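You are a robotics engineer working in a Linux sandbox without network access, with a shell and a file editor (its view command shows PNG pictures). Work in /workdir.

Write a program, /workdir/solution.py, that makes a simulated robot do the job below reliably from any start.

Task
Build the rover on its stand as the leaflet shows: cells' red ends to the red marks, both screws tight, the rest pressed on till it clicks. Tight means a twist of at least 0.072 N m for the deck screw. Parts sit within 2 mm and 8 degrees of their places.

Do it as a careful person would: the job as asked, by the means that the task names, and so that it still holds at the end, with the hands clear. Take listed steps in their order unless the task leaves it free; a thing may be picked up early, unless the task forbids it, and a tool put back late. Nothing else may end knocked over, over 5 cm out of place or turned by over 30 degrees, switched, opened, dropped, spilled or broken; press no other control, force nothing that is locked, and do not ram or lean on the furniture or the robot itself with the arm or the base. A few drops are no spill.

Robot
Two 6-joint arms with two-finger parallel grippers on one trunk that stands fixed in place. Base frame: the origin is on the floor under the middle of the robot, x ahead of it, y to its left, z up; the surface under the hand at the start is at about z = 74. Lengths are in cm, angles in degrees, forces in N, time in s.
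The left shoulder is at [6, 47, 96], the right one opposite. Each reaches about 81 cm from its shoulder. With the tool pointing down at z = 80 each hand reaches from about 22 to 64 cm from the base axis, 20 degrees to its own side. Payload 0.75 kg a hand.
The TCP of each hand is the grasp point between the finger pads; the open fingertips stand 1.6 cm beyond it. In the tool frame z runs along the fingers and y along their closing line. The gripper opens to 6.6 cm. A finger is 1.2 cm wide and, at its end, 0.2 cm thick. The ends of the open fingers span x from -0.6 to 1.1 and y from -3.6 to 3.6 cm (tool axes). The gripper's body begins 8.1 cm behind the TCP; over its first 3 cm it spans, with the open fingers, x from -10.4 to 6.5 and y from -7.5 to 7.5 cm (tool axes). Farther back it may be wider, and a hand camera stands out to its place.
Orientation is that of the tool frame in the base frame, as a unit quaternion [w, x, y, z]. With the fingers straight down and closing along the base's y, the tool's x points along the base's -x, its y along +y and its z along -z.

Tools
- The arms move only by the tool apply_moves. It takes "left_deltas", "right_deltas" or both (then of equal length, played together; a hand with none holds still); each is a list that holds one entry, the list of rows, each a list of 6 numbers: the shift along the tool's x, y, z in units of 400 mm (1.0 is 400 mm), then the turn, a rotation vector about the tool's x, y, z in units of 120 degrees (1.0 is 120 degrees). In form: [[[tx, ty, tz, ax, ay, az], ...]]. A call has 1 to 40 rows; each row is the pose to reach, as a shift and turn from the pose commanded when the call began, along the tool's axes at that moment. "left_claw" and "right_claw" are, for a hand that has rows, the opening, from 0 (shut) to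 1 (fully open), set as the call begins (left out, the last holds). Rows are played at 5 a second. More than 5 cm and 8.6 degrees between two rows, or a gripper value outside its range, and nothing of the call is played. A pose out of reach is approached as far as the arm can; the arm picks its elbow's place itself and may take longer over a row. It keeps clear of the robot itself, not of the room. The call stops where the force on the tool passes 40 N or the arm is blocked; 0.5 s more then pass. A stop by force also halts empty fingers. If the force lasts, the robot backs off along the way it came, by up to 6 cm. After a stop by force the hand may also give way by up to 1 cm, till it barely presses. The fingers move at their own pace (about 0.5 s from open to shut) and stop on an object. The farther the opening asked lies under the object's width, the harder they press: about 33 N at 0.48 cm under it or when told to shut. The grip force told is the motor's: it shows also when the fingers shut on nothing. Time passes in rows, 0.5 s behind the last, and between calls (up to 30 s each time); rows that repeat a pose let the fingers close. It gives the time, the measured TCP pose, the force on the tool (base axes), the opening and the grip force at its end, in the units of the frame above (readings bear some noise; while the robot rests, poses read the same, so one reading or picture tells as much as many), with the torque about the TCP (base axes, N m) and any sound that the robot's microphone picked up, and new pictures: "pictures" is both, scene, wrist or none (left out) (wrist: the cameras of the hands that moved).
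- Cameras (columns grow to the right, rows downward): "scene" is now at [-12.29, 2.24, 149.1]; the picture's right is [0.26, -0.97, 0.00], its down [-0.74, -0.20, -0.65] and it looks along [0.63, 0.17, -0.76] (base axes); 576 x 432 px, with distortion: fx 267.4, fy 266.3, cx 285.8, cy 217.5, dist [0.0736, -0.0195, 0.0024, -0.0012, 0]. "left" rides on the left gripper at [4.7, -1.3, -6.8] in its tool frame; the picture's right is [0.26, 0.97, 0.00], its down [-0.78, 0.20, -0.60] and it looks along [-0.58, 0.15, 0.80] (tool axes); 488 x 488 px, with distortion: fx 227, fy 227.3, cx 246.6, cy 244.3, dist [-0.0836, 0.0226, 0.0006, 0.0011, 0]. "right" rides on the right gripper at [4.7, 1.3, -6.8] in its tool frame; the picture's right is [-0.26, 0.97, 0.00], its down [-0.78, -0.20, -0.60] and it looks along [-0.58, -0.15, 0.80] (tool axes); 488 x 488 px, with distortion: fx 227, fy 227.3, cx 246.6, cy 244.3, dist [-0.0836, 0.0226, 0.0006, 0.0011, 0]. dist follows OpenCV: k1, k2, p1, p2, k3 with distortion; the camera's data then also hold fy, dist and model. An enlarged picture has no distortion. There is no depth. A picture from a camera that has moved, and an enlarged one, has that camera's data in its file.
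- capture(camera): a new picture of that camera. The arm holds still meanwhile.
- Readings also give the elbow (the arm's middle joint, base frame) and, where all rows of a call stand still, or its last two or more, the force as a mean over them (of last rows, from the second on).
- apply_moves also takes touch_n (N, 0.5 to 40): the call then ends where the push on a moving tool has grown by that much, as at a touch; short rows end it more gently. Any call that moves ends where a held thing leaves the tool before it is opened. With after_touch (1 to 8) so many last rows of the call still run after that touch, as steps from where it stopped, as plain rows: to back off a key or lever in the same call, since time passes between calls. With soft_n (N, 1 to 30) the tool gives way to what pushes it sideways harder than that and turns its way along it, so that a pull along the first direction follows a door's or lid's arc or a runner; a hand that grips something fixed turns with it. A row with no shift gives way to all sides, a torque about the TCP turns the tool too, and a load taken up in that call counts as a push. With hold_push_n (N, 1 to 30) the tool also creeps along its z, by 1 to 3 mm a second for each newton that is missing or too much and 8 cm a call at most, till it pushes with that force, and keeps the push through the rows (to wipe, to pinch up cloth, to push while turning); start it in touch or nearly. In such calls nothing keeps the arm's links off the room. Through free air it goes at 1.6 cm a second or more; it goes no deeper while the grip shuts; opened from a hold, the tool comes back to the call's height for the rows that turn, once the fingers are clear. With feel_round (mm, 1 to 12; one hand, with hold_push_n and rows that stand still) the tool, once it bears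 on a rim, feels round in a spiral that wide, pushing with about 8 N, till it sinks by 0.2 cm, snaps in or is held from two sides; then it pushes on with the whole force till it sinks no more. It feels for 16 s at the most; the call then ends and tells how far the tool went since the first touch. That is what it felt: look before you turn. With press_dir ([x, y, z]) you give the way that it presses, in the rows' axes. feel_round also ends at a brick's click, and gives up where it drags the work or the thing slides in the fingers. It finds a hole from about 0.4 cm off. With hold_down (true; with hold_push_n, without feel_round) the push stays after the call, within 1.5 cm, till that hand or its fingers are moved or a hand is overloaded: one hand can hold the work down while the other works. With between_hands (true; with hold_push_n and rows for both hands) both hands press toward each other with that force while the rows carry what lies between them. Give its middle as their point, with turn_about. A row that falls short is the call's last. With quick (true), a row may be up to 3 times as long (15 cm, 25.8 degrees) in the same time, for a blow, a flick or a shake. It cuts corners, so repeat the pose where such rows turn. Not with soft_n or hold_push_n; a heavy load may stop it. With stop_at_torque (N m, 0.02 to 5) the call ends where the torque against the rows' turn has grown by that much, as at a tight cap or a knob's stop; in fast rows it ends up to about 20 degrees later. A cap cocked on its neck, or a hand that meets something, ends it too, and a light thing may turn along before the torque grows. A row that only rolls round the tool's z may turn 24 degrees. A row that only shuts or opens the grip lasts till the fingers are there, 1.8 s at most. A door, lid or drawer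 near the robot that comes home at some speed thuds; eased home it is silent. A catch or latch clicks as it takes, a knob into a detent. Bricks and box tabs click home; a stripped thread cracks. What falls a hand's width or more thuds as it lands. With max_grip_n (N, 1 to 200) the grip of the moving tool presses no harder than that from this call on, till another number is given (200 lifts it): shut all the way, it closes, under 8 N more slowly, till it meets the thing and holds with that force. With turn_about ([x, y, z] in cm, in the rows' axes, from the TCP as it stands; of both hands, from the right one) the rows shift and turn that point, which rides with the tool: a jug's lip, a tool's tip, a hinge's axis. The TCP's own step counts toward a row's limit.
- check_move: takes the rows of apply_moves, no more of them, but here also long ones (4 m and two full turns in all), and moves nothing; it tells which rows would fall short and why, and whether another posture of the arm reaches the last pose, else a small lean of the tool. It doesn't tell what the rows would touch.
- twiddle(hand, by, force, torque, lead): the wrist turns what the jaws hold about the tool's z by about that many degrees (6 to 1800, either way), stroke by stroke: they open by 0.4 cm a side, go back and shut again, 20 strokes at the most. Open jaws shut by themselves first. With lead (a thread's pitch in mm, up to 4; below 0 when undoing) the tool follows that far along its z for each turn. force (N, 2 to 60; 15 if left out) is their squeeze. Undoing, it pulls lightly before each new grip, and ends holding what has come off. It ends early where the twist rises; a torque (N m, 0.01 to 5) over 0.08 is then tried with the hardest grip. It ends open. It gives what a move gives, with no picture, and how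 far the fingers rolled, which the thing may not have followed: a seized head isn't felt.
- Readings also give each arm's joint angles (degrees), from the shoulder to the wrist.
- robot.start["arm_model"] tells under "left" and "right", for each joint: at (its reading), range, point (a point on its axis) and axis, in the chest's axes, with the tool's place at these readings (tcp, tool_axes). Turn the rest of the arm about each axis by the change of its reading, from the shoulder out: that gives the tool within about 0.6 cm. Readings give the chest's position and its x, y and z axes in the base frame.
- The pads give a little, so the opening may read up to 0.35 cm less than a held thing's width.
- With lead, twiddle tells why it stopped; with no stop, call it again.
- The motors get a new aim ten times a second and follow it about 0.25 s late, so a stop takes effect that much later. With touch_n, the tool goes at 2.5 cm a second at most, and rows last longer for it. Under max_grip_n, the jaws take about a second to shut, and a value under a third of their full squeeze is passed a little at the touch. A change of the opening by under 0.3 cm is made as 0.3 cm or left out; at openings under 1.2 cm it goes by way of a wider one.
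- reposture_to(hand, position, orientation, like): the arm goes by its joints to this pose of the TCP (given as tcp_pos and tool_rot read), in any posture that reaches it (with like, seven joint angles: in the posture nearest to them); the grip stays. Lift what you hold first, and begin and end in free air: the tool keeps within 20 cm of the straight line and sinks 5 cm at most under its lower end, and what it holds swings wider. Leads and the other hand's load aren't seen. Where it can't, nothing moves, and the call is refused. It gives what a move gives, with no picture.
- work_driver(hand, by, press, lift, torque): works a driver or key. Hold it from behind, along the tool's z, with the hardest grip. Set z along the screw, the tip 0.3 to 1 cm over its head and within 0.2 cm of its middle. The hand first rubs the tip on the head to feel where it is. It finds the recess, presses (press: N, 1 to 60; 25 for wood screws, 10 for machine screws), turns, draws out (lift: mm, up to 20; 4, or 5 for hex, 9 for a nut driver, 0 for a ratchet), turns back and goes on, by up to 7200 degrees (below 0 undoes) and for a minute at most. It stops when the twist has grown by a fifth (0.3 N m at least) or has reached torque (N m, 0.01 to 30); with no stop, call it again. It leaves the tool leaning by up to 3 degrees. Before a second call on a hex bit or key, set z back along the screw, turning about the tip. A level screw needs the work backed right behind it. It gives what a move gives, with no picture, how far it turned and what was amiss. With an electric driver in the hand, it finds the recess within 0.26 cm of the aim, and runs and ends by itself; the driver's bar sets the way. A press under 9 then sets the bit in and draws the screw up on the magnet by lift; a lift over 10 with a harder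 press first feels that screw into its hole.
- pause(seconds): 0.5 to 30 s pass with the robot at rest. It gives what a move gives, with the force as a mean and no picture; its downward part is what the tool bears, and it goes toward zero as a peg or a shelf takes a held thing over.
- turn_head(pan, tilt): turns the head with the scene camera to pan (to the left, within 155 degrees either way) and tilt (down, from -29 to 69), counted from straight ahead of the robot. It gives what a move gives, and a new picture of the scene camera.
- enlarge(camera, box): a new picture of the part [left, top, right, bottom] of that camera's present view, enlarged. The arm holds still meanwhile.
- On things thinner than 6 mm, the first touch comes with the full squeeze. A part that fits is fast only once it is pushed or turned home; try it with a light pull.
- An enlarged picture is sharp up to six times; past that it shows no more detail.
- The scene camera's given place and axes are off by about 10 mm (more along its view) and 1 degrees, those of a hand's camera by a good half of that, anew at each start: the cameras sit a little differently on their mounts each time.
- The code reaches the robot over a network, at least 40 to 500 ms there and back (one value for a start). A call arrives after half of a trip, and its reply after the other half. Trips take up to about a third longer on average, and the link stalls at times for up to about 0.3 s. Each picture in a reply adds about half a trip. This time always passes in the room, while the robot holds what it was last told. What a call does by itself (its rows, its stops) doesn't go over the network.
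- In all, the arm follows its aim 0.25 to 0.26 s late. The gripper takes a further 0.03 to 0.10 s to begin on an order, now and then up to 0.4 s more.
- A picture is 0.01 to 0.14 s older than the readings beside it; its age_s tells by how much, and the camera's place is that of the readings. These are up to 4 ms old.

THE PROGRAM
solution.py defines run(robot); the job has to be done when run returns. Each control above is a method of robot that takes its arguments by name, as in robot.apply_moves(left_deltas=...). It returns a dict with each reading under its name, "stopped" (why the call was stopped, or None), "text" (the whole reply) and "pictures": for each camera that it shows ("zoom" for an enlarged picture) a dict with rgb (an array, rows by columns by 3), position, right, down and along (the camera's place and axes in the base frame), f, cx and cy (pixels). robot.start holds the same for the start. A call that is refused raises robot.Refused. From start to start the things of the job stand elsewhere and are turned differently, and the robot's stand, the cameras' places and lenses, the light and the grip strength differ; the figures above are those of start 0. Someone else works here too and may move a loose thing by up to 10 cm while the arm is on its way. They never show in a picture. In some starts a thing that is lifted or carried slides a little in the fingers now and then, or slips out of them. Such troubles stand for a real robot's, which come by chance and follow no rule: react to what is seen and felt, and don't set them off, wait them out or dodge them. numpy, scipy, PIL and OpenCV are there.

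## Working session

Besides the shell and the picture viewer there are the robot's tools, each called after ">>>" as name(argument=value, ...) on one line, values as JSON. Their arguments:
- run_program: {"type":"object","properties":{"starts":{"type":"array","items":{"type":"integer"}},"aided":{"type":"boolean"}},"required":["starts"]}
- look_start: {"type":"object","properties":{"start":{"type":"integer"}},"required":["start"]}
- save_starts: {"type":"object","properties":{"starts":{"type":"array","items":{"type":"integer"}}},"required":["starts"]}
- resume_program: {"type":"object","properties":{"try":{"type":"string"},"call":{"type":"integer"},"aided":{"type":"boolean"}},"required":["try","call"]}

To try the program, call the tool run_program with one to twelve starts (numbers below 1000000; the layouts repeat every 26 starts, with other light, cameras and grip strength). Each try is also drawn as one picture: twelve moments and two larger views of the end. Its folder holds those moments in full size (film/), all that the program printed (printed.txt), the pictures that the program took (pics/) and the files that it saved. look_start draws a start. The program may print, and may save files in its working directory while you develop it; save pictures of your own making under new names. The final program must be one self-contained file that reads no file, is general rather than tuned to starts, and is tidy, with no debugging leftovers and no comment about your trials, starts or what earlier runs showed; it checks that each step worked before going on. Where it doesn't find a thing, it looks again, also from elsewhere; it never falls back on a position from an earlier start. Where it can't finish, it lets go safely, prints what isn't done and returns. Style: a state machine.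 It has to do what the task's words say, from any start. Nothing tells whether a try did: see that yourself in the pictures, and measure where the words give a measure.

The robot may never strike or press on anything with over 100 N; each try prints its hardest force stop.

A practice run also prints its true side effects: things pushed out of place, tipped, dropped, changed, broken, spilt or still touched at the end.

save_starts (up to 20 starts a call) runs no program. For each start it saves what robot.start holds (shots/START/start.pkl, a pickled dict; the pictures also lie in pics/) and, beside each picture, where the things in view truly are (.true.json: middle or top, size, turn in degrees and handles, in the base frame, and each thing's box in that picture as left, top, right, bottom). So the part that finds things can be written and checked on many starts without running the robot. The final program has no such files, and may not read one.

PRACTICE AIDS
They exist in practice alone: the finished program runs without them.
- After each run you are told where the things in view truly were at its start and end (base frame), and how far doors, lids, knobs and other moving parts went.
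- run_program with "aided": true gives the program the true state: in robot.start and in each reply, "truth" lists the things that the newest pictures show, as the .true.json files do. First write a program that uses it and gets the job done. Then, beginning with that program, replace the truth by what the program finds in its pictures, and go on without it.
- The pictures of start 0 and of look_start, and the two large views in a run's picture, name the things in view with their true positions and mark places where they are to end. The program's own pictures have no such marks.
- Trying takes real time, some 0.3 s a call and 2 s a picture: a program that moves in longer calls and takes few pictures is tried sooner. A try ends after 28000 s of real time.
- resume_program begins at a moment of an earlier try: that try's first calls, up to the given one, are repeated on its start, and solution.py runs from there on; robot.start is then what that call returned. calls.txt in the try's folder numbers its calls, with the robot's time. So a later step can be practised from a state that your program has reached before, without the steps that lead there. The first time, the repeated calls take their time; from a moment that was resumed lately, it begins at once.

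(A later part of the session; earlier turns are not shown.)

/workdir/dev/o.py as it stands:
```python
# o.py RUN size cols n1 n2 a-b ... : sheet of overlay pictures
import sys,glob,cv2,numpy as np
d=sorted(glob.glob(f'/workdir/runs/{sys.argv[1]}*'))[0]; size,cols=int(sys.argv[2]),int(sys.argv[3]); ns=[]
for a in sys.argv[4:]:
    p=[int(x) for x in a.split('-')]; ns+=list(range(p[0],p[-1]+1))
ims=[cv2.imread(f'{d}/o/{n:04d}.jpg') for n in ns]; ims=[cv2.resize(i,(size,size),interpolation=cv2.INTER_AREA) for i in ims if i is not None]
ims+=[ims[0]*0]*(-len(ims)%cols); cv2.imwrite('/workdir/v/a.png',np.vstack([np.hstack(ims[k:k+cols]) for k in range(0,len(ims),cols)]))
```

>>> run_program(starts=[118,120,104,105])

```text
start 118: the program ran to its end; ended at 2651 s after 1151 calls; force stops 0; side effects: none; picture: runs/069_start118/film.png
truly, at the start (base frame, cm): gear motor middle [45.3, 13.4, 75.1], turned 172.0 degrees; gear motor middle [34.9, -2.5, 75.1], turned 143.0 degrees; battery cell middle [34.4, 21.2, 74.9], turned -176.0 degrees; battery cell middle [67.1, 35.8, 74.9], turned -99.0 degrees; rover deck middle [52.1, -17.2, 76.0], turned -98.0 degrees; motor clip middle [54.4, 38.1, 74.6], turned 135.0 degrees; motor clip middle [64.8, 16.7, 74.6], turned -149.0 degrees; front bumper middle [41.9, 35.8, 74.8], turned -8.0 degrees; deck screw middle [36.8, -32.1, 74.3], turned -173.0 degrees; rover controller middle [64.8, 25.2, 74.8], turned 129.0 degrees; motor shield middle [34.8, 11.9, 74.9], turned 139.0 degrees; sonar sensor middle [51.6, 24.6, 74.7], turned -178.0 degrees; lamp dome middle [52.7, -4.4, 74.6], turned -47.0 degrees; rover antenna middle [34.9, 29.1, 74.8], turned -137.0 degrees; rover wheel middle [57.0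, 15.3, 77.0], turned 180.0 degrees; rover wheel middle [61.3, -8.5, 77.0], turned 178.0 degrees
truly, at the end (base frame, cm): gear motor middle [51.4, 8.2, 77.9], turned 179.0 degrees; gear motor middle [51.3, -0.5, 77.9], turned 179.0 degrees; battery cell middle [46.4, 4.0, 77.7], turned 89.0 degrees; battery cell middle [43.2, 4.0, 77.7], turned -91.0 degrees; rover deck middle [47.7, 3.9, 80.8], turned -91.0 degrees; motor clip middle [49.6, 0.3, 78.2], turned 89.0 degrees; motor clip middle [49.7, 7.5, 78.2], turned 90.0 degrees; front bumper middle [40.6, 4.0, 77.6], turned -91.0 degrees; deck screw middle [41.2, 5.8, 80.4], turned -73.0 degrees; deck screw middle [54.1, 2.8, 80.3], turned 20.0 degrees; rover controller middle [48.3, 3.9, 81.6], turned -91.0 degrees; motor shield middle [48.0, 3.9, 82.7], turned 89.0 degrees; sonar sensor middle [42.4, 4.0, 82.4], turned -91.0 degrees; lamp dome middle [44.3, 6.0, 81.8], turned 18.0 degrees; lamp dome middle [44.3, 2.0, 81.8], turned -79.0 degrees; rover antenna middle [52.5, 3.9, 83.8], turned 83.0 degrees
pick: the motor is not where it was
check: the cell is not in its place
pick: the grip on the green dome is 0.0 cm wide, which doesn't fit

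start 120: the program ran to its end; ended at 2905 s after 1059 calls; force stops 0; side effects: none; picture: runs/069_start120/film.png
truly, at the start (base frame, cm): gear motor middle [40.2, 24.3, 75.1], turned -149.0 degrees; gear motor middle [29.8, 8.9, 75.1], turned 172.0 degrees; battery cell middle [29.2, 42.5, 74.9], turned 74.0 degrees; battery cell middle [56.4, 21.7, 74.9], turned 130.0 degrees; rover deck middle [37.7, -15.5, 76.0], turned -177.0 degrees; motor clip middle [28.9, 30.6, 74.6], turned 67.0 degrees; motor clip middle [30.6, 22.0, 74.6], turned -162.0 degrees; front bumper middle [49.7, 43.8, 74.8], turned -120.0 degrees; deck screw middle [29.9, 1.6, 74.4], turned -142.0 degrees; deck screw middle [37.2, 2.6, 74.4], turned -144.0 degrees; rover controller middle [37.7, 47.5, 74.8], turned -26.0 degrees; motor shield middle [69.1, 40.0, 74.9], turned -150.0 degrees; sonar sensor middle [58.6, 34.0, 74.7], turned 11.0 degrees; lamp dome middle [31.5, -4.6, 74.6], turned -121.0 degrees; lamp dome middle [66.3, -16.2, 74.6], turned 71.0 degrees; rover antenna middle [59.4, 47.4, 74.8], turned -135.0 degrees
truly, at the end (base frame, cm): gear motor middle [46.2, 18.3, 77.9], turned -179.0 degrees; gear motor middle [46.5, 9.8, 78.3], turned -179.0 degrees; battery cell middle [41.4, 13.9, 77.9], turned 91.0 degrees; battery cell middle [38.3, 13.8, 77.9], turned -89.0 degrees; rover deck middle [42.7, 14.0, 81.0], turned -89.0 degrees; motor clip middle [44.7, 10.4, 78.5], turned 91.0 degrees; motor clip middle [44.5, 17.6, 78.2], turned 92.0 degrees; front bumper middle [35.5, 13.7, 77.8], turned -89.0 degrees; deck screw middle [49.1, 13.1, 80.6], turned -24.0 degrees; deck screw middle [36.1, 15.6, 80.5], turned -162.0 degrees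; rover controller middle [43.3, 14.0, 81.8], turned -89.0 degrees; motor shield middle [43.0, 14.1, 82.9], turned -89.0 degrees; sonar sensor middle [37.4, 13.9, 82.6], turned -88.0 degrees; lamp dome middle [39.2, 16.0, 81.9], turned 82.0 degrees; lamp dome middle [39.3, 12.0, 82.1], turned -68.0 degrees; rover antenna middle [47.5, 14.2, 84.0], turned 45.0 degrees
pick: the screw is not where it was
poke: the wheel has not clicked
insert: the rover can't be made out
insert: the rover can't be made out
insert: the rover can't be made out
insert: the rover can't be made out
insert: the rover can't be made out
insert: the rover can't be made out
insert: the rover can't be made out
check: the rover sits askew on its stand
reseat: the rover sits askew on its stand

start 104: the program ran to its end; ended at 1551 s after 671 calls; force stops 0; side effects: none; picture: runs/069_start104/film.png
truly, at the start (base frame, cm): gear motor middle [32.2, 27.4, 75.1], turned -171.0 degrees; gear motor middle [39.6, 2.3, 75.1], turned 159.0 degrees; battery cell middle [41.0, 26.0, 74.9], turned -168.0 degrees; battery cell middle [50.4, 44.7, 74.9], turned 89.0 degrees; rover deck middle [43.3, -8.3, 76.0], turned -85.0 degrees; motor clip middle [28.3, 0.4, 74.6], turned 22.0 degrees; motor clip middle [51.9, 8.1, 74.6], turned -146.0 degrees; front bumper middle [44.9, 46.8, 74.8], turned -106.0 degrees; deck screw middle [22.5, -2.2, 74.3], turned -131.0 degrees; deck screw middle [28.7, -6.8, 74.3], turned -122.0 degrees; rover controller middle [44.0, 36.2, 74.8], turned -58.0 degrees; motor shield middle [61.7, 41.8, 74.9], turned -172.0 degrees; sonar sensor middle [51.5, 15.6, 74.7], turned 140.0 degrees; lamp dome middle [52.3, -22.1, 74.6], turned 103.0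 degrees; lamp dome middle [56.0, -12.6, 74.6], turned 141.0 degrees; rover antenna middle [36.9, 51.7, 74.8], turned -56.0 degrees
truly, at the end (base frame, cm): gear motor middle [40.3, 10.3, 78.3], turned -121.0 degrees; gear motor middle [47.3, 6.1, 75.8], turned -121.0 degrees; battery cell middle [39.6, 1.3, 76.8], turned -31.0 degrees; battery cell middle [41.2, 4.0, 76.8], turned 148.0 degrees; rover deck middle [42.6, 4.6, 79.8], turned -31.0 degrees; motor clip middle [40.0, 8.4, 78.3], turned 148.0 degrees; front bumper middle [35.2, -1.6, 75.1], turned -33.0 degrees; rover controller middle [44.0, 36.2, 74.8], turned -58.0 degrees; motor shield middle [61.7, 41.8, 74.9], turned -172.0 degrees; sonar sensor middle [51.5, 15.6, 74.7], turned 140.0 degrees; lamp dome middle [52.3, -22.1, 74.6], turned 103.0 degrees; lamp dome middle [56.0, -12.6, 74.6], turned 141.0 degrees; rover antenna middle [36.9, 51.7, 74.8], turned -56.0 degrees; rover wheel middle [50.0, 26.0, 77.0], turned -176.0 degrees; rover wheel middle [50.4, 0.8, 77.0], turned -156.0 degrees; electric cross screwdriver middle [42.0, -20.6, 89.9], turned -82.0 degrees
insert: the right arm was stopped: stopped in row 7 (right hand): the 
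pick: the hand can't get at the screw
pick: the screw is not where it was
insert: the rover can't be made out
insert: the rover sits askew on its stand
reseat: the rover can't be made out
carry: the left arm was stopped: stopped in row 7 (left hand): the hel
pick: the screw is not where it was
pick: the screw is not where it was
watch: the rover can't be made out

start 105: the program ran to its end; ended at 2345 s after 1087 calls; force stops 0; side effects: none; picture: runs/069_start105/film.png
truly, at the start (base frame, cm): gear motor middle [42.9, 7.2, 75.1], turned 180.0 degrees; gear motor middle [42.9, -19.2, 75.1], turned 180.0 degrees; battery cell middle [49.7, 15.2, 74.9], turned 76.0 degrees; battery cell middle [38.5, 2.5, 74.9], turned -10.0 degrees; rover deck middle [40.0, -30.5, 75.7], turned -86.0 degrees; motor clip middle [39.2, 24.5, 74.6], turned 27.0 degrees; motor clip middle [65.1, -34.2, 74.6], turned -132.0 degrees; front bumper middle [59.1, 13.8, 74.8], turned -174.0 degrees; deck screw middle [38.0, -17.8, 74.3], turned -51.0 degrees; deck screw middle [58.1, -10.5, 74.3], turned 23.0 degrees; rover controller middle [43.4, 32.3, 74.8], turned -165.0 degrees; motor shield middle [62.4, 21.8, 74.9], turned -99.0 degrees; sonar sensor middle [60.2, 30.2, 74.7], turned 34.0 degrees; lamp dome middle [49.6, -22.3, 74.6], turned 150.0 degrees; lamp dome middle [60.9, -4.4, 74.6], turned 162.0 degrees; rover antenna middle [45.3, 2.5, 74.6], turned 33.0 degrees
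truly, at the end (base frame, cm): gear motor middle [51.5, -1.8, 77.9], turned 179.0 degrees; gear motor middle [51.4, -10.5, 77.9], turned 179.0 degrees; battery cell middle [43.4, -5.9, 77.7], turned -91.0 degrees; battery cell middle [46.5, -6.1, 77.7], turned 89.0 degrees; rover deck middle [47.7, -6.1, 80.8], turned -91.0 degrees; motor clip middle [49.7, -2.5, 78.2], turned 89.0 degrees; motor clip middle [49.6, -9.7, 78.2], turned 89.0 degrees; front bumper middle [40.6, -5.9, 77.6], turned -91.0 degrees; deck screw middle [41.3, -4.1, 80.4], turned -88.0 degrees; deck screw middle [54.1, -7.3, 80.3], turned -31.0 degrees; rover controller middle [48.3, -6.1, 81.6], turned -91.0 degrees; motor shield middle [48.0, -6.1, 82.7], turned 89.0 degrees; sonar sensor middle [42.4, -6.0, 82.4], turned -91.0 degrees; lamp dome middle [44.3, -4.0, 81.8], turned 76.0 degrees; lamp dome middle [44.3, -8.0, 81.8], turned -93.0 degrees; rover antenna middle [52.5, -6.2, 83.8], turned 180.0 degrees
```

```bash
cd /workdir; grep -v "^   #\|CK call" runs/069_start104/notes.txt | awk '/^check t[0-9]+ w[0-9]+ deck/,0' | cut -c1-330 | head -90
```

```text
check t1020 w581 deck
  check (np.float64(0.91), array([0.02, 0.01, 0.04, 0.03, 0.31, 0.03]))
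choose t1036 w587 screw
pick t1036 w597 screw right cost 6.9 direct True screw tilt 41>40 w0.9 at [21. -1. 74.]
  touch -0.06
  off [-0.05 -0.06  0.09]
carry t1073 w608 screw
insert t1080 w615 screw
  hold 14 [-3.97 -0.74  0.32] 40
 R aim [0 0 0]: m [ -9   3 117] 0.5 F [ 3 11 -2] g 0.76 17.7  #152
 R 0.35: m [ 5  6 52] 0.4 F [1 1 3] g 0.76 17.5  #152
   > 504 apply_moves stopped in row 7 (right hand): the held thing left the tool; the commanded pose is now the measured one
  !! Trouble('the right arm was stopped: stopped in row 7 (right hand): the held thing left the tool; the commanded pose is now the measured one')
recover t1119 w646 screw
choose t1132 w653 screw
hunt t1132 w653 screw
choose t1148 w663 screw
pick t1148 w698 screw left cost 2.1 direct False screw tilt 11>11 wNone at [30. 17. 81.]
  !! Trouble("the hand can't get at the screw")
recover t1186 w709 screw
choose t1190 w711 screw
pick t1190 w762 screw left cost 1.5 direct False screw tilt 9>9 wNone at [30. 17. 80.]
  !! Trouble('the screw is not where it was')
recover t1232 w770 screw
choose t1233 w771 screw
hunt t1236 w772 screw
choose t1263 w792 screw
pick t1263 w795 screw left cost 1.6 direct True screw tilt 19>20 w0.9 at [30. 17. 81.]
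carry t1288 w805 screw
insert t1304 w828 screw
  !! Trouble("the rover can't be made out")
recover t1304 w836 screw
carry t1311 w838 screw
insert t1316 w847 screw
  !! Trouble('the rover sits askew on its stand')
recover t1316 w851 screw
reseat t1320 w853 screw
  drag [ 0.91 -1.39 -3.17] [ 1.5  -0.07  0.  ] [ 1.   -0.02  0.  ] [ 3.89 -1.88  0.94] [-0.07 -1.13  0.51 -9.36  0.32 -0.32]
  drag [ 0.9  -1.37 -3.12] [ 1.5  -0.07  0.  ] [ 1.   -0.02  0.  ] [ 3.89 -1.88  0.94] [-0.07 -1.13  0.51 -9.36  0.32 -0.32]
  drag [ 0.91 -1.36 -3.12] [ 1.5  -0.07  0.  ] [ 1.   -0.02  0.  ] [ 3.89 -1.88  0.94] [-0.07 -1.13  0.51 -9.36  0.32 -0.32]
  drag [ 0.93 -1.35 -3.14] [ 1.5  -0.07  0.  ] [ 1.   -0.02  0.  ] [ 3.89 -1.88  0.94] [-0.07 -1.13  0.51 -9.36  0.32 -0.32]
  !! Trouble("the rover can't be made out")
recover t1357 w889 screw
carry t1375 w901 screw
   > 608 apply_moves stopped in row 7 (left hand): the held thing left the tool; the commanded pose is now the measured one
  !! Trouble('the left arm was stopped: stopped in row 7 (left hand): the held thing left the tool; the commanded pose is now the measured one')
recover t1387 w916 screw
choose t1389 w917 screw
hunt t1389 w917 screw
choose t1400 w925 screw
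pick t1400 w973 screw left cost 6.3 direct False screw tilt 29>29 wNone at [29. 17. 77.]
  !! Trouble('the screw is not where it was')
recover t1437 w982 screw
choose t1442 w983 screw
hunt t1444 w984 screw
choose t1454 w992 screw
pick t1454 w997 screw left cost 6.2 direct True screw tilt 16>40 w0.9 at [29. 16. 81.]
  !! Trouble('the screw is not where it was')
recover t1467 w1001 screw
choose t1468 w1001 screw
hunt t1470 w1002 screw
choose t1482 w1012 screw
pick t1482 w1013 screw left cost 1.0 direct True screw tilt 3>20 w0.9 at [29. 16. 81.]
carry t1504 w1024 screw
watch t1520 w1049 screw
  !! Trouble("the rover can't be made out")
recover t1526 w1060 screw
set_down t1532 w1063 screw
  down 3.25
   > 667 apply_moves heard: pop
choose t1545 w1076 screw
finish t1545 w1076 screw
```

View /workdir/runs/069_start104/film.png

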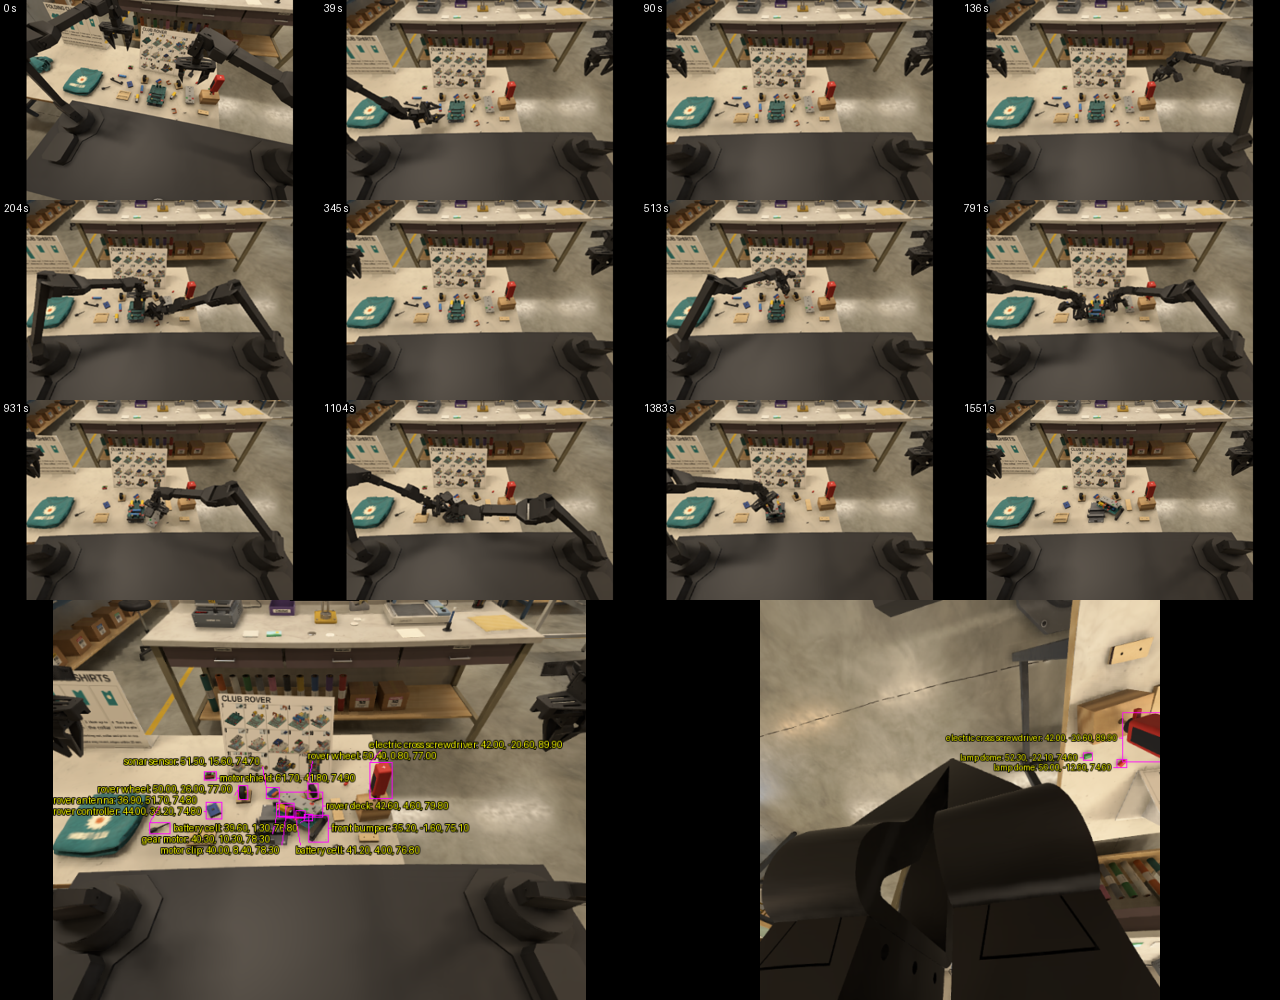

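```bash
cd /workdir && grep -v "CK call" runs/069_start104/notes.txt | awk '/^insert t1080/,/^reseat/' | cut -c1-150; python3 dev/o.py 069_start104 320 5 152-171
```

```text
insert t1080 w615 screw
   #149 built 0.68 sh0.92 [-0.    0.07  0.12  0.26 -0.1   0.2 ] n7 r0.8 0.4s
  hold 14 [-3.97 -0.74  0.32] 40
   #150 built 0.85 sh0.76 [ 0.04 -0.01  0.01  0.01 -0.03  0.16] n7 r0.7 0.4s
   #151 built 0.67 sh0.26 [-0.01 -0.03 -0.02 -0.02  0.1  -0.08] n7 r0.7 0.5s
   #152 built 0.67 sh0.26 [-0.01 -0.03 -0.02 -0.02  0.1  -0.08] n25 r0.7 1.2s
 R aim [0 0 0]: m [ -9   3 117] 0.5 F [ 3 11 -2] g 0.76 17.7  #152
 R 0.35: m [ 5  6 52] 0.4 F [1 1 3] g 0.76 17.5  #152
   > 504 apply_moves stopped in row 7 (right hand): the held thing left the tool; the commanded pose is now the measured one
  !! Trouble('the right arm was stopped: stopped in row 7 (right hand): the held thing left the tool; the commanded pose is now the measured one')
recover t1119 w646 screw
choose t1132 w653 screw
hunt t1132 w653 screw
   #153 screw 0.75 sh1.00 [  0.05   0.08   0.02 -69.05 137.87  27.68] n700 r0.9 1.8s
   #154 screw 0.75 sh0.88 [ 0.57  0.02  0.02 -5.52 34.12 12.88] n700 r0.9 0.6s
   #155 screw 0.66 sh1.00 [ -0.13  -1.08  -0.94 -95.88 -46.72  42.07] n700 r0.9 1.3s
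   #156 screw 0.74 sh0.98 [ 0.09 -0.08 -0.39  1.76  4.91 -4.31] n1 r2.5 0.5s
choose t1148 w663 screw
pick t1148 w698 screw left cost 2.1 direct False screw tilt 11>11 wNone at [30. 17. 81.]
   #157 screw 0.61 sh0.33 [ 0.05 -0.21 -0.55  5.56  8.51 -6.88] n1 r0.8 0.3s
   #158 screw 0.62 sh0.30 [ -0.06  -0.08  -0.19  12.45  15.36 -13.58] n1 r0.8 0.2s
  !! Trouble("the hand can't get at the screw")
recover t1186 w709 screw
choose t1190 w711 screw
pick t1190 w762 screw left cost 1.5 direct False screw tilt 9>9 wNone at [30. 17. 80.]
   #159 screw 0.54 sh0.41 [-0.24  0.2   0.63 -1.45  3.16  6.92] n1 r0.8 0.2s
  !! Trouble('the screw is not where it was')
recover t1232 w770 screw
choose t1233 w771 screw
   #160 screw 0.01 sh1.00 [-0.04  2.06  0.05 -6.04 -8.36 -6.56] n1 r2.5 0.2s
hunt t1236 w772 screw
   #161 screw 0.80 sh0.50 [  -0.07    0.2    -0.66    7.07 -120.85   95.03] n700 r0.9 1.4s
   #162 screw 0.76 sh0.91 [  -0.07   -0.25   -3.     14.36 -144.94  -30.09] n700 r0.9 1.0s
   #163 screw -1.00 sh0.00 [0. 0. 0. 0. 0. 0.] n700 r0.9 0.3s
   #164 screw 0.31 sh1.00 [-0.07  2.17  0.75 -1.02 -0.44  0.47] n1 r2.5 0.2s
   #165 screw 0.03 sh1.00 [-0.55  1.87 -0.12 -4.27 -4.32  5.75] n1 r2.5 0.2s
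   #166 screw 0.92 sh0.30 [ -0.09  -0.35  -0.09 -22.99 -29.29  54.55] n700 r0.9 0.6s
   #167 screw 0.89 sh0.89 [-0.21  0.47  0.58 80.64 -2.93 82.81] n700 r0.9 0.6s
   #168 screw 0.76 sh0.85 [ -0.1   -1.55  -1.11 -34.26  17.68  67.73] n700 r0.9 0.6s
   #169 screw 0.77 sh0.93 [ 0.15 -0.37 -1.03 14.8  -8.44  2.6 ] n1 r2.5 0.2s
choose t1263 w792 screw
pick t1263 w795 screw left cost 1.6 direct True screw tilt 19>20 w0.9 at [30. 17. 81.]
   #170 screw 0.83 sh0.86 [-0.    0.06 -0.02  1.47  0.72  4.55] n1 r0.8 0.2s
   #171 screw 0.77 sh0.85 [ 0.    0.04  0.01  0.42 -0.11  1.28] n1 r0.8 0.3s
carry t1288 w805 screw
   #172 screw 0.60 sh0.96 [-0.09 -0.14  0.12  3.   -4.53 -0.43] n7 r0.9 0.6s
   #173 screw 0.60 sh0.90 [-0.09 -0.15  0.08 -4.3  -0.83 -0.01] n25 r0.9 1.6s
   #174 screw 0.55 sh0.91 [-0.06  0.   -0.06 -3.58  2.55 -0.71] n7 r0.9 0.7s
   #175 screw 0.58 sh0.93 [-0.   -0.05 -0.02  1.9  -1.05 -1.07] n25 r0.9 2.4s
   #176 screw 0.63 sh0.94 [  0.01   0.1    0.21  27.63 -20.64   4.03] n7 r2.5 0.7s
   #177 screw 0.65 sh0.88 [ -0.01  -0.09   0.34  28.85 -24.57   6.39] n25 r2.5 1.1s
   #178 screw 0.68 sh0.91 [ 0.06 -0.01  0.04 -0.17 -0.87  2.36] n7 r0.9 0.7s
   #179 screw 0.68 sh0.90 [ 0.05  0.06 -0.04  2.74  0.23  2.13] n25 r0.9 2.5s
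insert t1304 w828 screw
   #180 built 0.26 sh0.63 [-0.86 -0.1   0.13 -0.11  1.21  2.65] n7 r0.7 0.2s
   #181 built 0.26 sh0.63 [-0.86 -0.1   0.12 -0.14  1.2   2.64] n25 r0.7 1.0s
   #182 built 0.54 sh0.64 [-0.63  0.02  0.47 -0.11 10.13  0.21] n9 r0.8 0.4s
   #183 built 0.55 sh0.65 [-0.63  0.02  0.47 -0.11 10.15  0.2 ] n45 r2.4 0.6s
   #184 built 0.23 sh0.62 [-0.86 -0.13  0.11 -0.23  1.71  2.26] n7 r0.7 0.3s
   #185 built 0.25 sh0.62 [-0.09  0.02  0.1   0.58  0.51 -0.53] n25 r0.7 0.8s
   #186 built 0.54 sh0.63 [-0.64 -0.01  0.45 -0.12 10.23 -0.06] n9 r0.8 0.4s
   #187 built 0.56 sh0.63 [-0.65 -0.01  0.45 -0.12 10.22 -0.06] n45 r2.4 0.7s
  !! Trouble("the rover can't be made out")
recover t1304 w836 screw
carry t1311 w838 screw
   #188 screw 0.69 sh0.93 [ 0.02 -0.   -0.04 -0.44 -0.62  0.37] n7 r0.9 0.7s
   #189 screw 0.69 sh0.89 [ 0.03  0.09 -0.52 -3.16  5.11  0.47] n25 r0.9 2.1s
   #190 screw 0.65 sh0.87 [ 0.13  0.26 -0.8   5.18 -0.89  1.06] n7 r0.9 0.7s
   #191 screw 0.65 sh0.87 [ 0.13  0.26 -0.8   5.18 -1.05  0.33] n25 r0.9 1.3s
insert t1316 w847 screw
   #192 built 0.31 sh0.62 [-0.98 -0.1   0.08 -0.51  0.9   2.12] n7 r0.8 0.4s
   #193 built 0.31 sh0.61 [-1.   -0.09  0.1  -0.4   0.81  2.16] n25 r0.8 0.9s
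   #194 built 0.61 sh0.65 [-0.77  0.05  0.5   0.17  9.36 -0.32] n9 r0.8 0.6s
  !! Trouble('the rover sits askew on its stand')
recover t1316 w851 screw
reseat t1320 w853 screw
```

View /workdir/v/a.png

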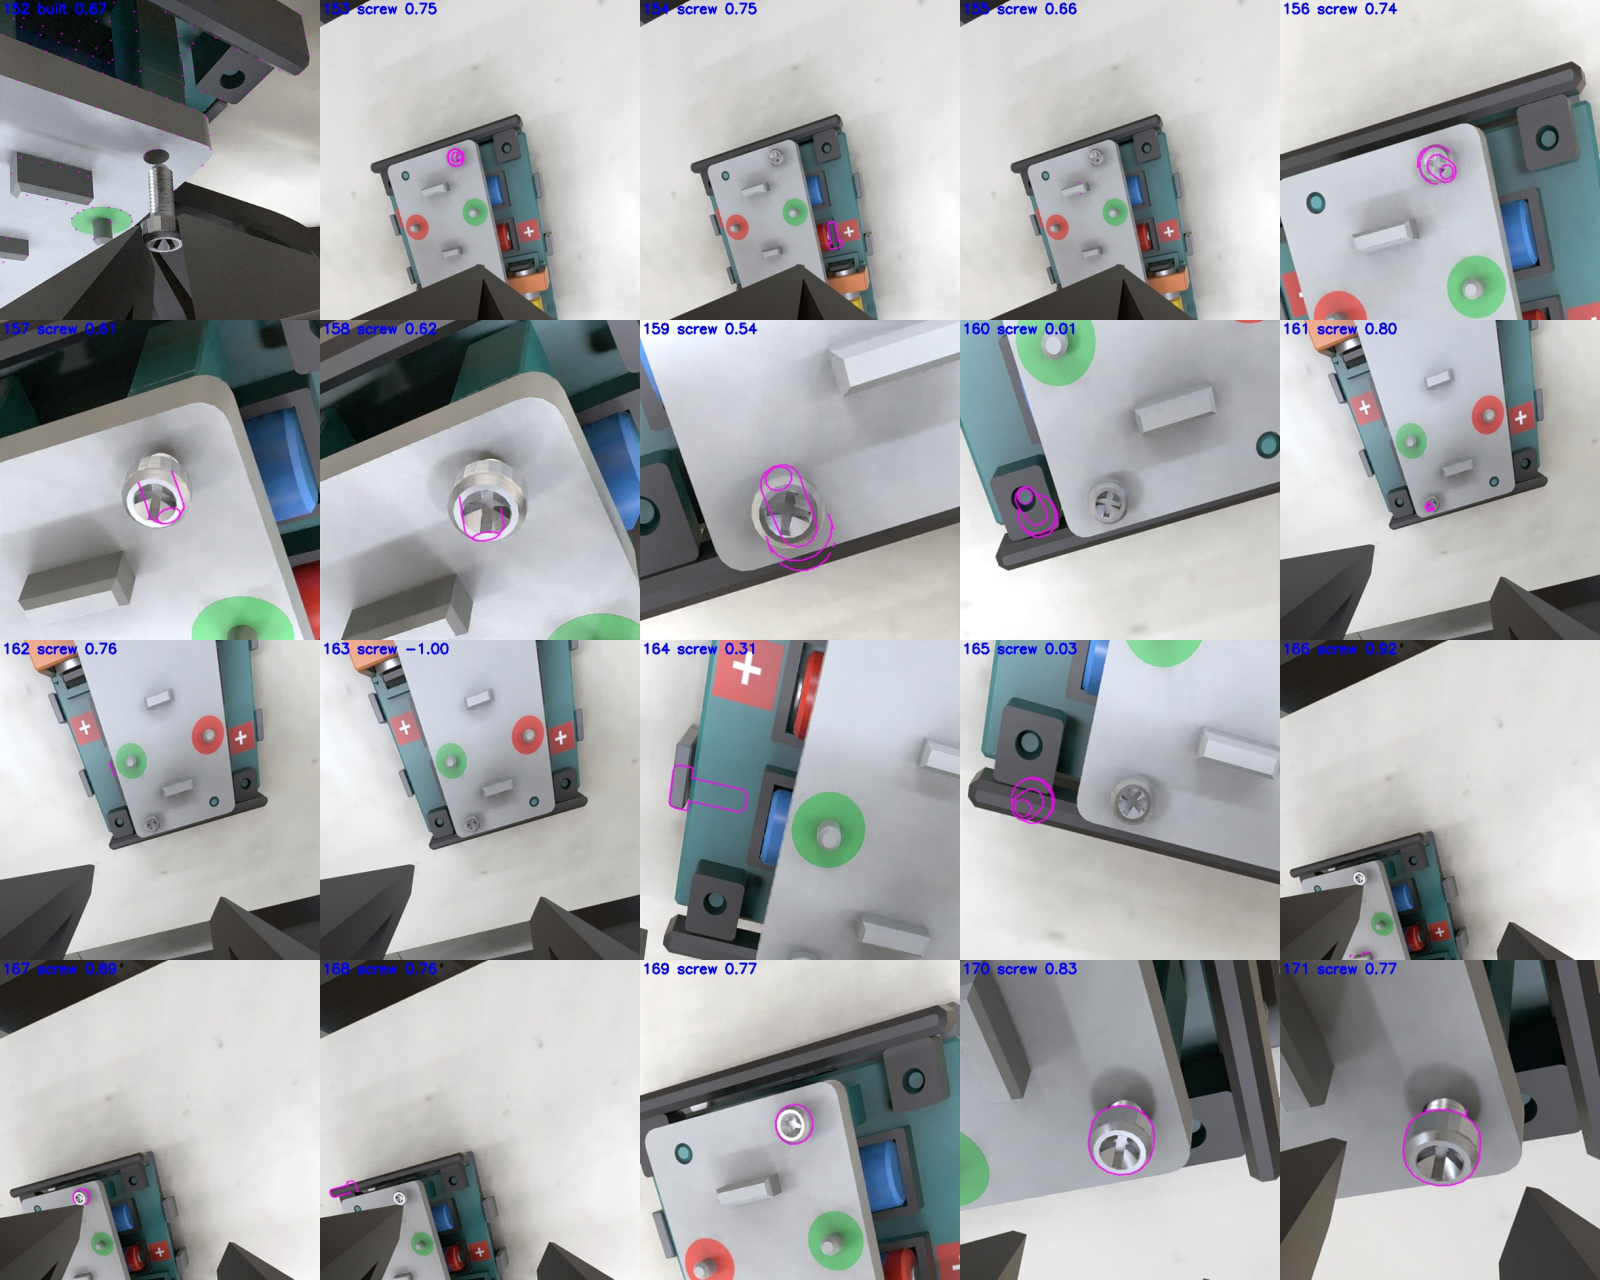

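```bash
cd /workdir && grep -v "CK call" runs/069_start120/notes.txt | awk '/^choose t[0-9]+ w[0-9]+ wheel/,0' | cut -c1-150 | grep -v "n25\|n45" | head -150
```

```text
choose t2208 w1182 wheel
pick t2208 w1191 wheel left cost 1.4 direct True wheel tilt 11>18 w5.2 at [50. 29. 77.]
   #261 wheel 0.94 sh0.94 [-0.11 -0.    0.01  0.47  0.79 -0.3 ] n1 r0.8 0.1s
   #262 wheel 0.95 sh0.94 [ 0.02  0.03  0.01  1.16  4.   -0.01] n1 r0.8 0.1s
carry t2245 w1201 wheel
   #263 wheel 0.94 sh0.89 [-0.01 -0.01 -0.03  0.26  0.44 -0.21] n7 r0.9 0.1s
   #264 wheel 0.94 sh0.90 [ 0.   -0.   -0.   -0.05 -0.41 -0.02] n7 r0.9 0.1s
insert t2259 w1210 wheel
   #265 built 0.77 sh0.12 [ 0.02  0.01 -0.06  0.17 -0.24  0.14] n7 r0.8 0.4s
  hold 0 0 0
   #266 built 0.79 sh0.07 [ 0.01  0.01  0.06  0.43 -0.07 -0.39] n7 r0.8 0.4s
 R aim [0 0 0]: m [127   8   9] 0.2 F [ 12 -16  -5] g 5.05 30.8  #266
 R 0.5: m [58 -2  6] 0.1 F [ 12 -15  -3] g 5.05 31.5  #266
 R 0: m [ 1 -2 -2] 0.2 F [ 0 -3  0] g 5.05 31.3  #266
check t2292 w1233 wheel
   #267 built 0.82 sh0.05 [ 0.03 -0.06 -0.11  0.04 -0.16 -0.47] n7 r0.8 0.4s
   #268 wheel 0.89 sh0.88 [-0.03 -0.04 -0.15  4.86 -1.2   0.06] n1 r0.7 0.1s
  check (np.float64(0.89), array([ 0.04, -0.04, -0.1 ,  1.18,  4.87,  0.06]))
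poke t2292 w1234 wheel
  hold 17 [-0.  -2.9  4. ] 0
   #269 built 0.73 sh0.59 [-0.05  0.07  0.02 -0.11 -0.17  0.59] n7 r0.8 0.3s
   #270 built 0.82 sh0.32 [ 0.15  0.04 -0.01  0.11 -0.14  0.67] n7 r0.8 0.4s
 P 8 [ -8  -8 -10] F [ -2 -10   3] g 0.0 25.7 
 P 13 [-14  -3   3] F [ -5 -14   4] g 0.0 25.6 
 P 16 [-11  -9 -38] F [  0 -11   5] g 0.0 25.5 
  !! Trouble('the wheel has not clicked')
recover t2356 w1283 wheel
choose t2367 w1289 wheel
   #271 wheel 0.74 sh1.00 [ 0.13  0.02 -0.19  4.41  0.29  0.11] n1 r2.5 0.1s
pick t2374 w1296 wheel right cost 2.3 direct True wheel tilt 37>33 w5.2 at [50.  7. 78.]
   #272 wheel 0.81 sh1.00 [-0.07 -0.06  0.01  0.61  4.9   0.47] n1 r0.8 0.1s
   #273 wheel 0.86 sh1.00 [ 0.01 -0.03 -0.   -0.28 -3.79 -0.29] n1 r0.8 0.1s
carry t2404 w1307 wheel
   #274 wheel 0.93 sh0.82 [-0.03  0.01  0.1   0.11  0.8  -0.61] n7 r0.9 0.1s
   #275 wheel 0.88 sh0.81 [-0.   -0.    0.02 -0.06 -0.6  -0.01] n7 r0.9 0.1s
insert t2408 w1312 wheel
   #276 built 0.17 sh0.21 [ 0.04 -0.6   0.25 -0.73 -0.17 -2.36] n7 r0.8 0.5s
   #278 built 0.59 sh0.24 [ 0.13 -1.5   0.36 -0.03 -0.4  -4.07] n9 r0.8 0.4s
   #280 built 0.72 sh0.21 [ 0.12 -1.54  0.36 -0.13 -0.4  -3.97] n7 r3.0 0.3s
  hold 17 [-0.  -2.9  4. ] 0
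   #281 built 0.11 sh0.89 [ 0.25 -1.27  0.07 -0.93  1.32 -2.57] n7 r0.7 0.3s
   #283 built 0.21 sh0.84 [ 0.25 -1.3   0.35  6.21 -1.02 -0.56] n9 r0.8 0.9s
   #285 built 0.39 sh0.86 [ 0.22 -1.4   0.41 -0.64 -0.67 -4.04] n7 r0.7 0.4s
   #287 built 0.28 sh0.85 [ 0.23 -1.31  0.45  3.4  -0.82 -3.77] n9 r0.8 0.5s
  !! Trouble("the rover can't be made out")
recover t2423 w1340 wheel
carry t2443 w1355 wheel
   #289 wheel 0.95 sh0.81 [-0.    0.   -0.01  0.03  0.22 -0.01] n7 r0.9 0.1s
   #290 wheel 0.98 sh0.82 [ 0.   -0.   -0.01 -0.07 -0.55  0.04] n7 r0.9 0.1s
insert t2447 w1360 wheel
   #291 built 0.65 sh0.16 [ 0.07 -0.26  0.26 -1.21 -1.1  -1.2 ] n7 r0.8 0.4s
   #293 built 0.74 sh0.16 [ 0.06 -0.21  0.19 -1.68 -1.47 -1.46] n9 r0.8 0.8s
   #295 built 0.67 sh0.16 [ 0.1  -0.25  0.16 -1.28 -0.96 -1.13] n7 r0.8 0.4s
   #297 built 0.75 sh0.17 [ 0.07 -0.2   0.08 -1.77 -1.41 -1.49] n9 r0.8 0.9s
  !! Trouble("the rover can't be made out")
recover t2447 w1369 wheel
set_down t2457 w1371 wheel
  down -0.06
   #299 wheel 0.91 sh1.00 [ 0.03  0.08 -0.1  -2.84 -4.76  0.05] n49 r1.5 0.2s
   #300 wheel 0.20 sh1.00 [-0.12  0.05 -0.1   1.45 -7.08 -1.01] n2 r1.5 0.1s
choose t2488 w1385 wheel
pick t2488 w1403 wheel right cost 3.6 direct True wheel tilt 32>33 w5.2 at [39.  1. 76.]
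   #301 wheel 0.92 sh1.00 [-0.02 -0.    0.01 -0.11 -0.22  0.  ] n1 r0.8 0.1s
   #302 wheel 0.90 sh1.00 [-0.04 -0.01  0.01  0.86  1.4  -0.09] n1 r0.8 0.0s
carry t2563 w1422 wheel
   #303 wheel 0.98 sh0.82 [-0.02 -0.    0.01  0.14  0.48  0.14] n7 r0.9 0.1s
   #304 wheel 0.97 sh0.82 [-0.    0.    0.01  0.03 -0.09  0.04] n7 r0.9 0.1s
insert t2569 w1426 wheel
   #305 built 0.66 sh0.15 [ 0.04 -0.29  0.43 -1.02 -1.14 -1.21] n7 r0.9 0.4s
  hold 17 [-0.  -2.9  4. ] 0
   #307 built 0.28 sh0.88 [ 0.09 -1.49  0.35 -2.02 -1.53 -5.6 ] n7 r0.8 0.3s
   #309 built 0.16 sh0.88 [ 0.15  0.18 -0.07 -3.7   0.64  0.47] n9 r0.8 0.9s
   #311 built 0.34 sh0.88 [ 0.09 -1.47  0.36 -2.03 -1.51 -5.62] n7 r0.8 0.4s
   #313 built 0.14 sh0.88 [ 0.25 -0.19 -0.27  0.29  1.14 -1.79] n9 r0.8 0.9s
  !! Trouble("the rover can't be made out")
recover t2583 w1446 wheel
carry t2601 w1455 wheel
   #315 wheel 0.98 sh0.82 [ 0.    0.   -0.   -0.01  0.32 -0.  ] n7 r0.9 0.1s
   #316 wheel 0.98 sh0.82 [-0.   -0.   -0.   -0.06 -0.22 -0.01] n7 r0.9 0.1s
insert t2603 w1457 wheel
   #317 built 0.68 sh0.15 [ 0.19 -0.18  0.32 -0.66 -0.8  -0.57] n7 r0.8 0.3s
  hold 17 [-0.  -2.9  4. ] 0
   #318 built 0.39 sh0.88 [ 0.09 -1.46  0.37 -2.04 -1.53 -5.64] n7 r0.9 0.2s
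   #320 built 0.15 sh0.87 [ 0.19  0.   -0.14 -2.44  2.92 -0.58] n9 r0.8 1.0s
   #322 built 0.40 sh0.88 [ 0.09 -1.45  0.38 -2.01 -1.49 -5.59] n7 r0.9 0.2s
   #324 built 0.14 sh0.93 [ 0.05 -0.8  -0.81 -0.73  5.57  2.26] n9 r0.8 1.0s
  !! Trouble("the rover can't be made out")
recover t2615 w1474 wheel
set_down t2632 w1482 wheel
  down -0.06
   #326 wheel 0.21 sh1.00 [ -0.07  -0.     0.08   6.96  -4.59 -47.77] n2 r1.5 0.1s
   #327 wheel 0.93 sh1.00 [   0.04    0.01   -0.06    1.56   -3.09 -120.26] n49 r1.5 0.2s
choose t2667 w1499 wheel
pick t2667 w1521 wheel right cost 5.3 direct True wheel tilt 20>25 w5.2 at [39.  1. 77.]
   #328 wheel 0.86 sh1.00 [0.01 0.05 0.   0.34 0.85 0.13] n1 r0.8 0.1s
   #329 wheel 0.78 sh1.00 [-0.02 -0.07  0.    0.66  1.23  0.08] n1 r0.8 0.1s
carry t2723 w1536 wheel
   #330 wheel 0.89 sh0.92 [-0.04 -0.12  0.02  1.98 -1.84 -0.05] n7 r0.9 0.2s
   #331 wheel 0.83 sh0.89 [ 0.   -0.   -0.    0.01 -1.69 -0.11] n7 r0.9 0.1s
insert t2728 w1541 wheel
   #332 built 0.69 sh0.28 [-0.02  0.09  0.23 -1.7  -1.26 -1.18] n7 r0.8 0.3s
   #333 built 0.81 sh0.28 [-0.01  0.1   0.2  -2.41 -1.26 -1.33] n9 r0.8 0.5s
   #335 built 0.67 sh0.27 [-0.04  0.1   0.2  -2.13 -1.29 -1.31] n7 r0.8 0.3s
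   #337 built 0.79 sh0.27 [-0.04  0.09  0.2  -2.42 -1.27 -1.35] n9 r0.8 0.5s
  !! Trouble("the rover can't be made out")
recover t2728 w1547 wheel
carry t2735 w1548 wheel
   #339 wheel 0.79 sh0.89 [ 0.    0.   -0.   -0.02 -1.14 -0.02] n7 r0.9 0.2s
   #340 wheel 0.82 sh0.90 [ 0.    0.   -0.    0.01 -0.52 -0.  ] n7 r0.9 0.1s
insert t2738 w1551 wheel
   #341 built 0.65 sh0.28 [-0.01  0.1   0.22 -2.12 -1.26 -1.13] n7 r0.9 0.3s
   #343 built 0.77 sh0.27 [-0.    0.12  0.2  -2.29 -1.34 -1.29] n9 r0.8 0.6s
   #345 built 0.67 sh0.27 [-0.05  0.08  0.2  -2.26 -1.27 -1.19] n7 r0.9 0.3s
   #347 built 0.79 sh0.27 [-0.05  0.06  0.2  -2.35 -1.28 -1.08] n9 r0.8 0.6s
  !! Trouble("the rover can't be made out")
recover t2738 w1558 wheel
set_down t2747 w1560 wheel
  down -0.0
   #349 wheel 0.84 sh1.00 [ 0.15  0.07 -0.01  0.1  -0.57  0.21] n49 r1.5 0.1s
   #350 wheel 0.14 sh1.00 [ -0.09   0.86   0.28   9.17 -11.03  -3.4 ] n2 r1.5 0.1s
choose t2761 w1567 wheel
pick t2761 w1579 wheel left cost 6.3 direct True wheel tilt 1>10 w1.8 at [31.  0. 77.]
   #351 wheel 0.95 sh0.93 [-0.89 -0.65 -0.01  0.41 -0.6  -4.49] n1 r0.8 0.0s
   #352 wheel 0.89 sh1.00 [0.01 0.   0.04 0.29 0.31 0.19] n1 r0.8 0.0s
carry t2804 w1590 wheel
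   #353 wheel 0.90 sh0.72 [ 0.04  0.02  0.03  0.98 -0.48 -0.25] n7 r0.9 0.1s
   #354 wheel 0.74 sh0.65 [-0.02  0.    0.02  0.07  1.75  0.11] n7 r0.9 0.1s
insert t2810 w1595 wheel
   #356 built 0.48 sh0.17 [ 0.11 -1.38  0.33 -1.73 -0.72 -4.38] n7 r1.0 0.2s
   #358 built 0.31 sh0.18 [ 0.35 -0.26 -0.06  1.05  3.18 -0.55] n9 r0.8 0.4s
   #360 built 0.48 sh0.17 [ 0.07 -1.37  0.33 -1.77 -0.66 -4.34] n7 r1.0 0.3s
   #362 built 0.32 sh0.20 [ 0.14 -0.25 -0.57 -2.24  1.04  1.61] n9 r0.8 0.5s
  !! Trouble("the rover can't be made out")
recover t2810 w1603 wheel
carry t2818 w1606 wheel
   #364 wheel 0.75 sh0.63 [-0.   -0.    0.   -0.06  0.41  0.02] n7 r0.9 0.1s
   #366 wheel 0.79 sh0.64 [-0.01 -0.    0.01 -0.04  1.64 -0.01] n7 r0.9 0.1s
insert t2821 w1609 wheel
   #367 built 0.54 sh0.18 [ 0.16 -1.33  0.3  -1.54 -0.52 -3.87] n7 r1.1 0.3s
   #369 built 0.37 sh0.18 [-0.21 -0.75 -0.4  -1.66 -5.77  1.93] n9 r0.8 0.6s
   #371 built 0.55 sh0.17 [ 0.15 -1.32  0.21 -1.34 -0.42 -3.9 ] n7 r1.1 0.3s
  hold 13 [ 4.36 -3.33  0.33] 50
   #373 built 0.67 sh0.06 [ 0.01 -0.13  0.39 -0.63 -0.81 -1.55] n7 r0.7 0.4s
 R aim [0 0 0]: m [133  20  28] 0.4 F [ 6 -9 -4] g 1.69 33.1  #374
 R 0.5: m [57 -5  7] 0.3 F [ 12 -13  -3] g 1.69 33.1  #374
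 R 0: m [-42   7  -1] 0.5 F [0 0 1] g 1.69 33.1  #374
check t2855 w1635 wheel
   #375 built 0.47 sh0.09 [ 0.01  0.5   0.2  -0.18  0.26  1.71] n7 r0.7 0.3s
   #377 wheel 0.23 sh0.93 [-0.18 -0.23 -0.63  6.61 -0.56  1.42] n1 r0.7 0.1s
  check (np.float64(0.23), array([ 0.24, -0.19, -0.56,  0.54,  6.61,  1.42]))
```

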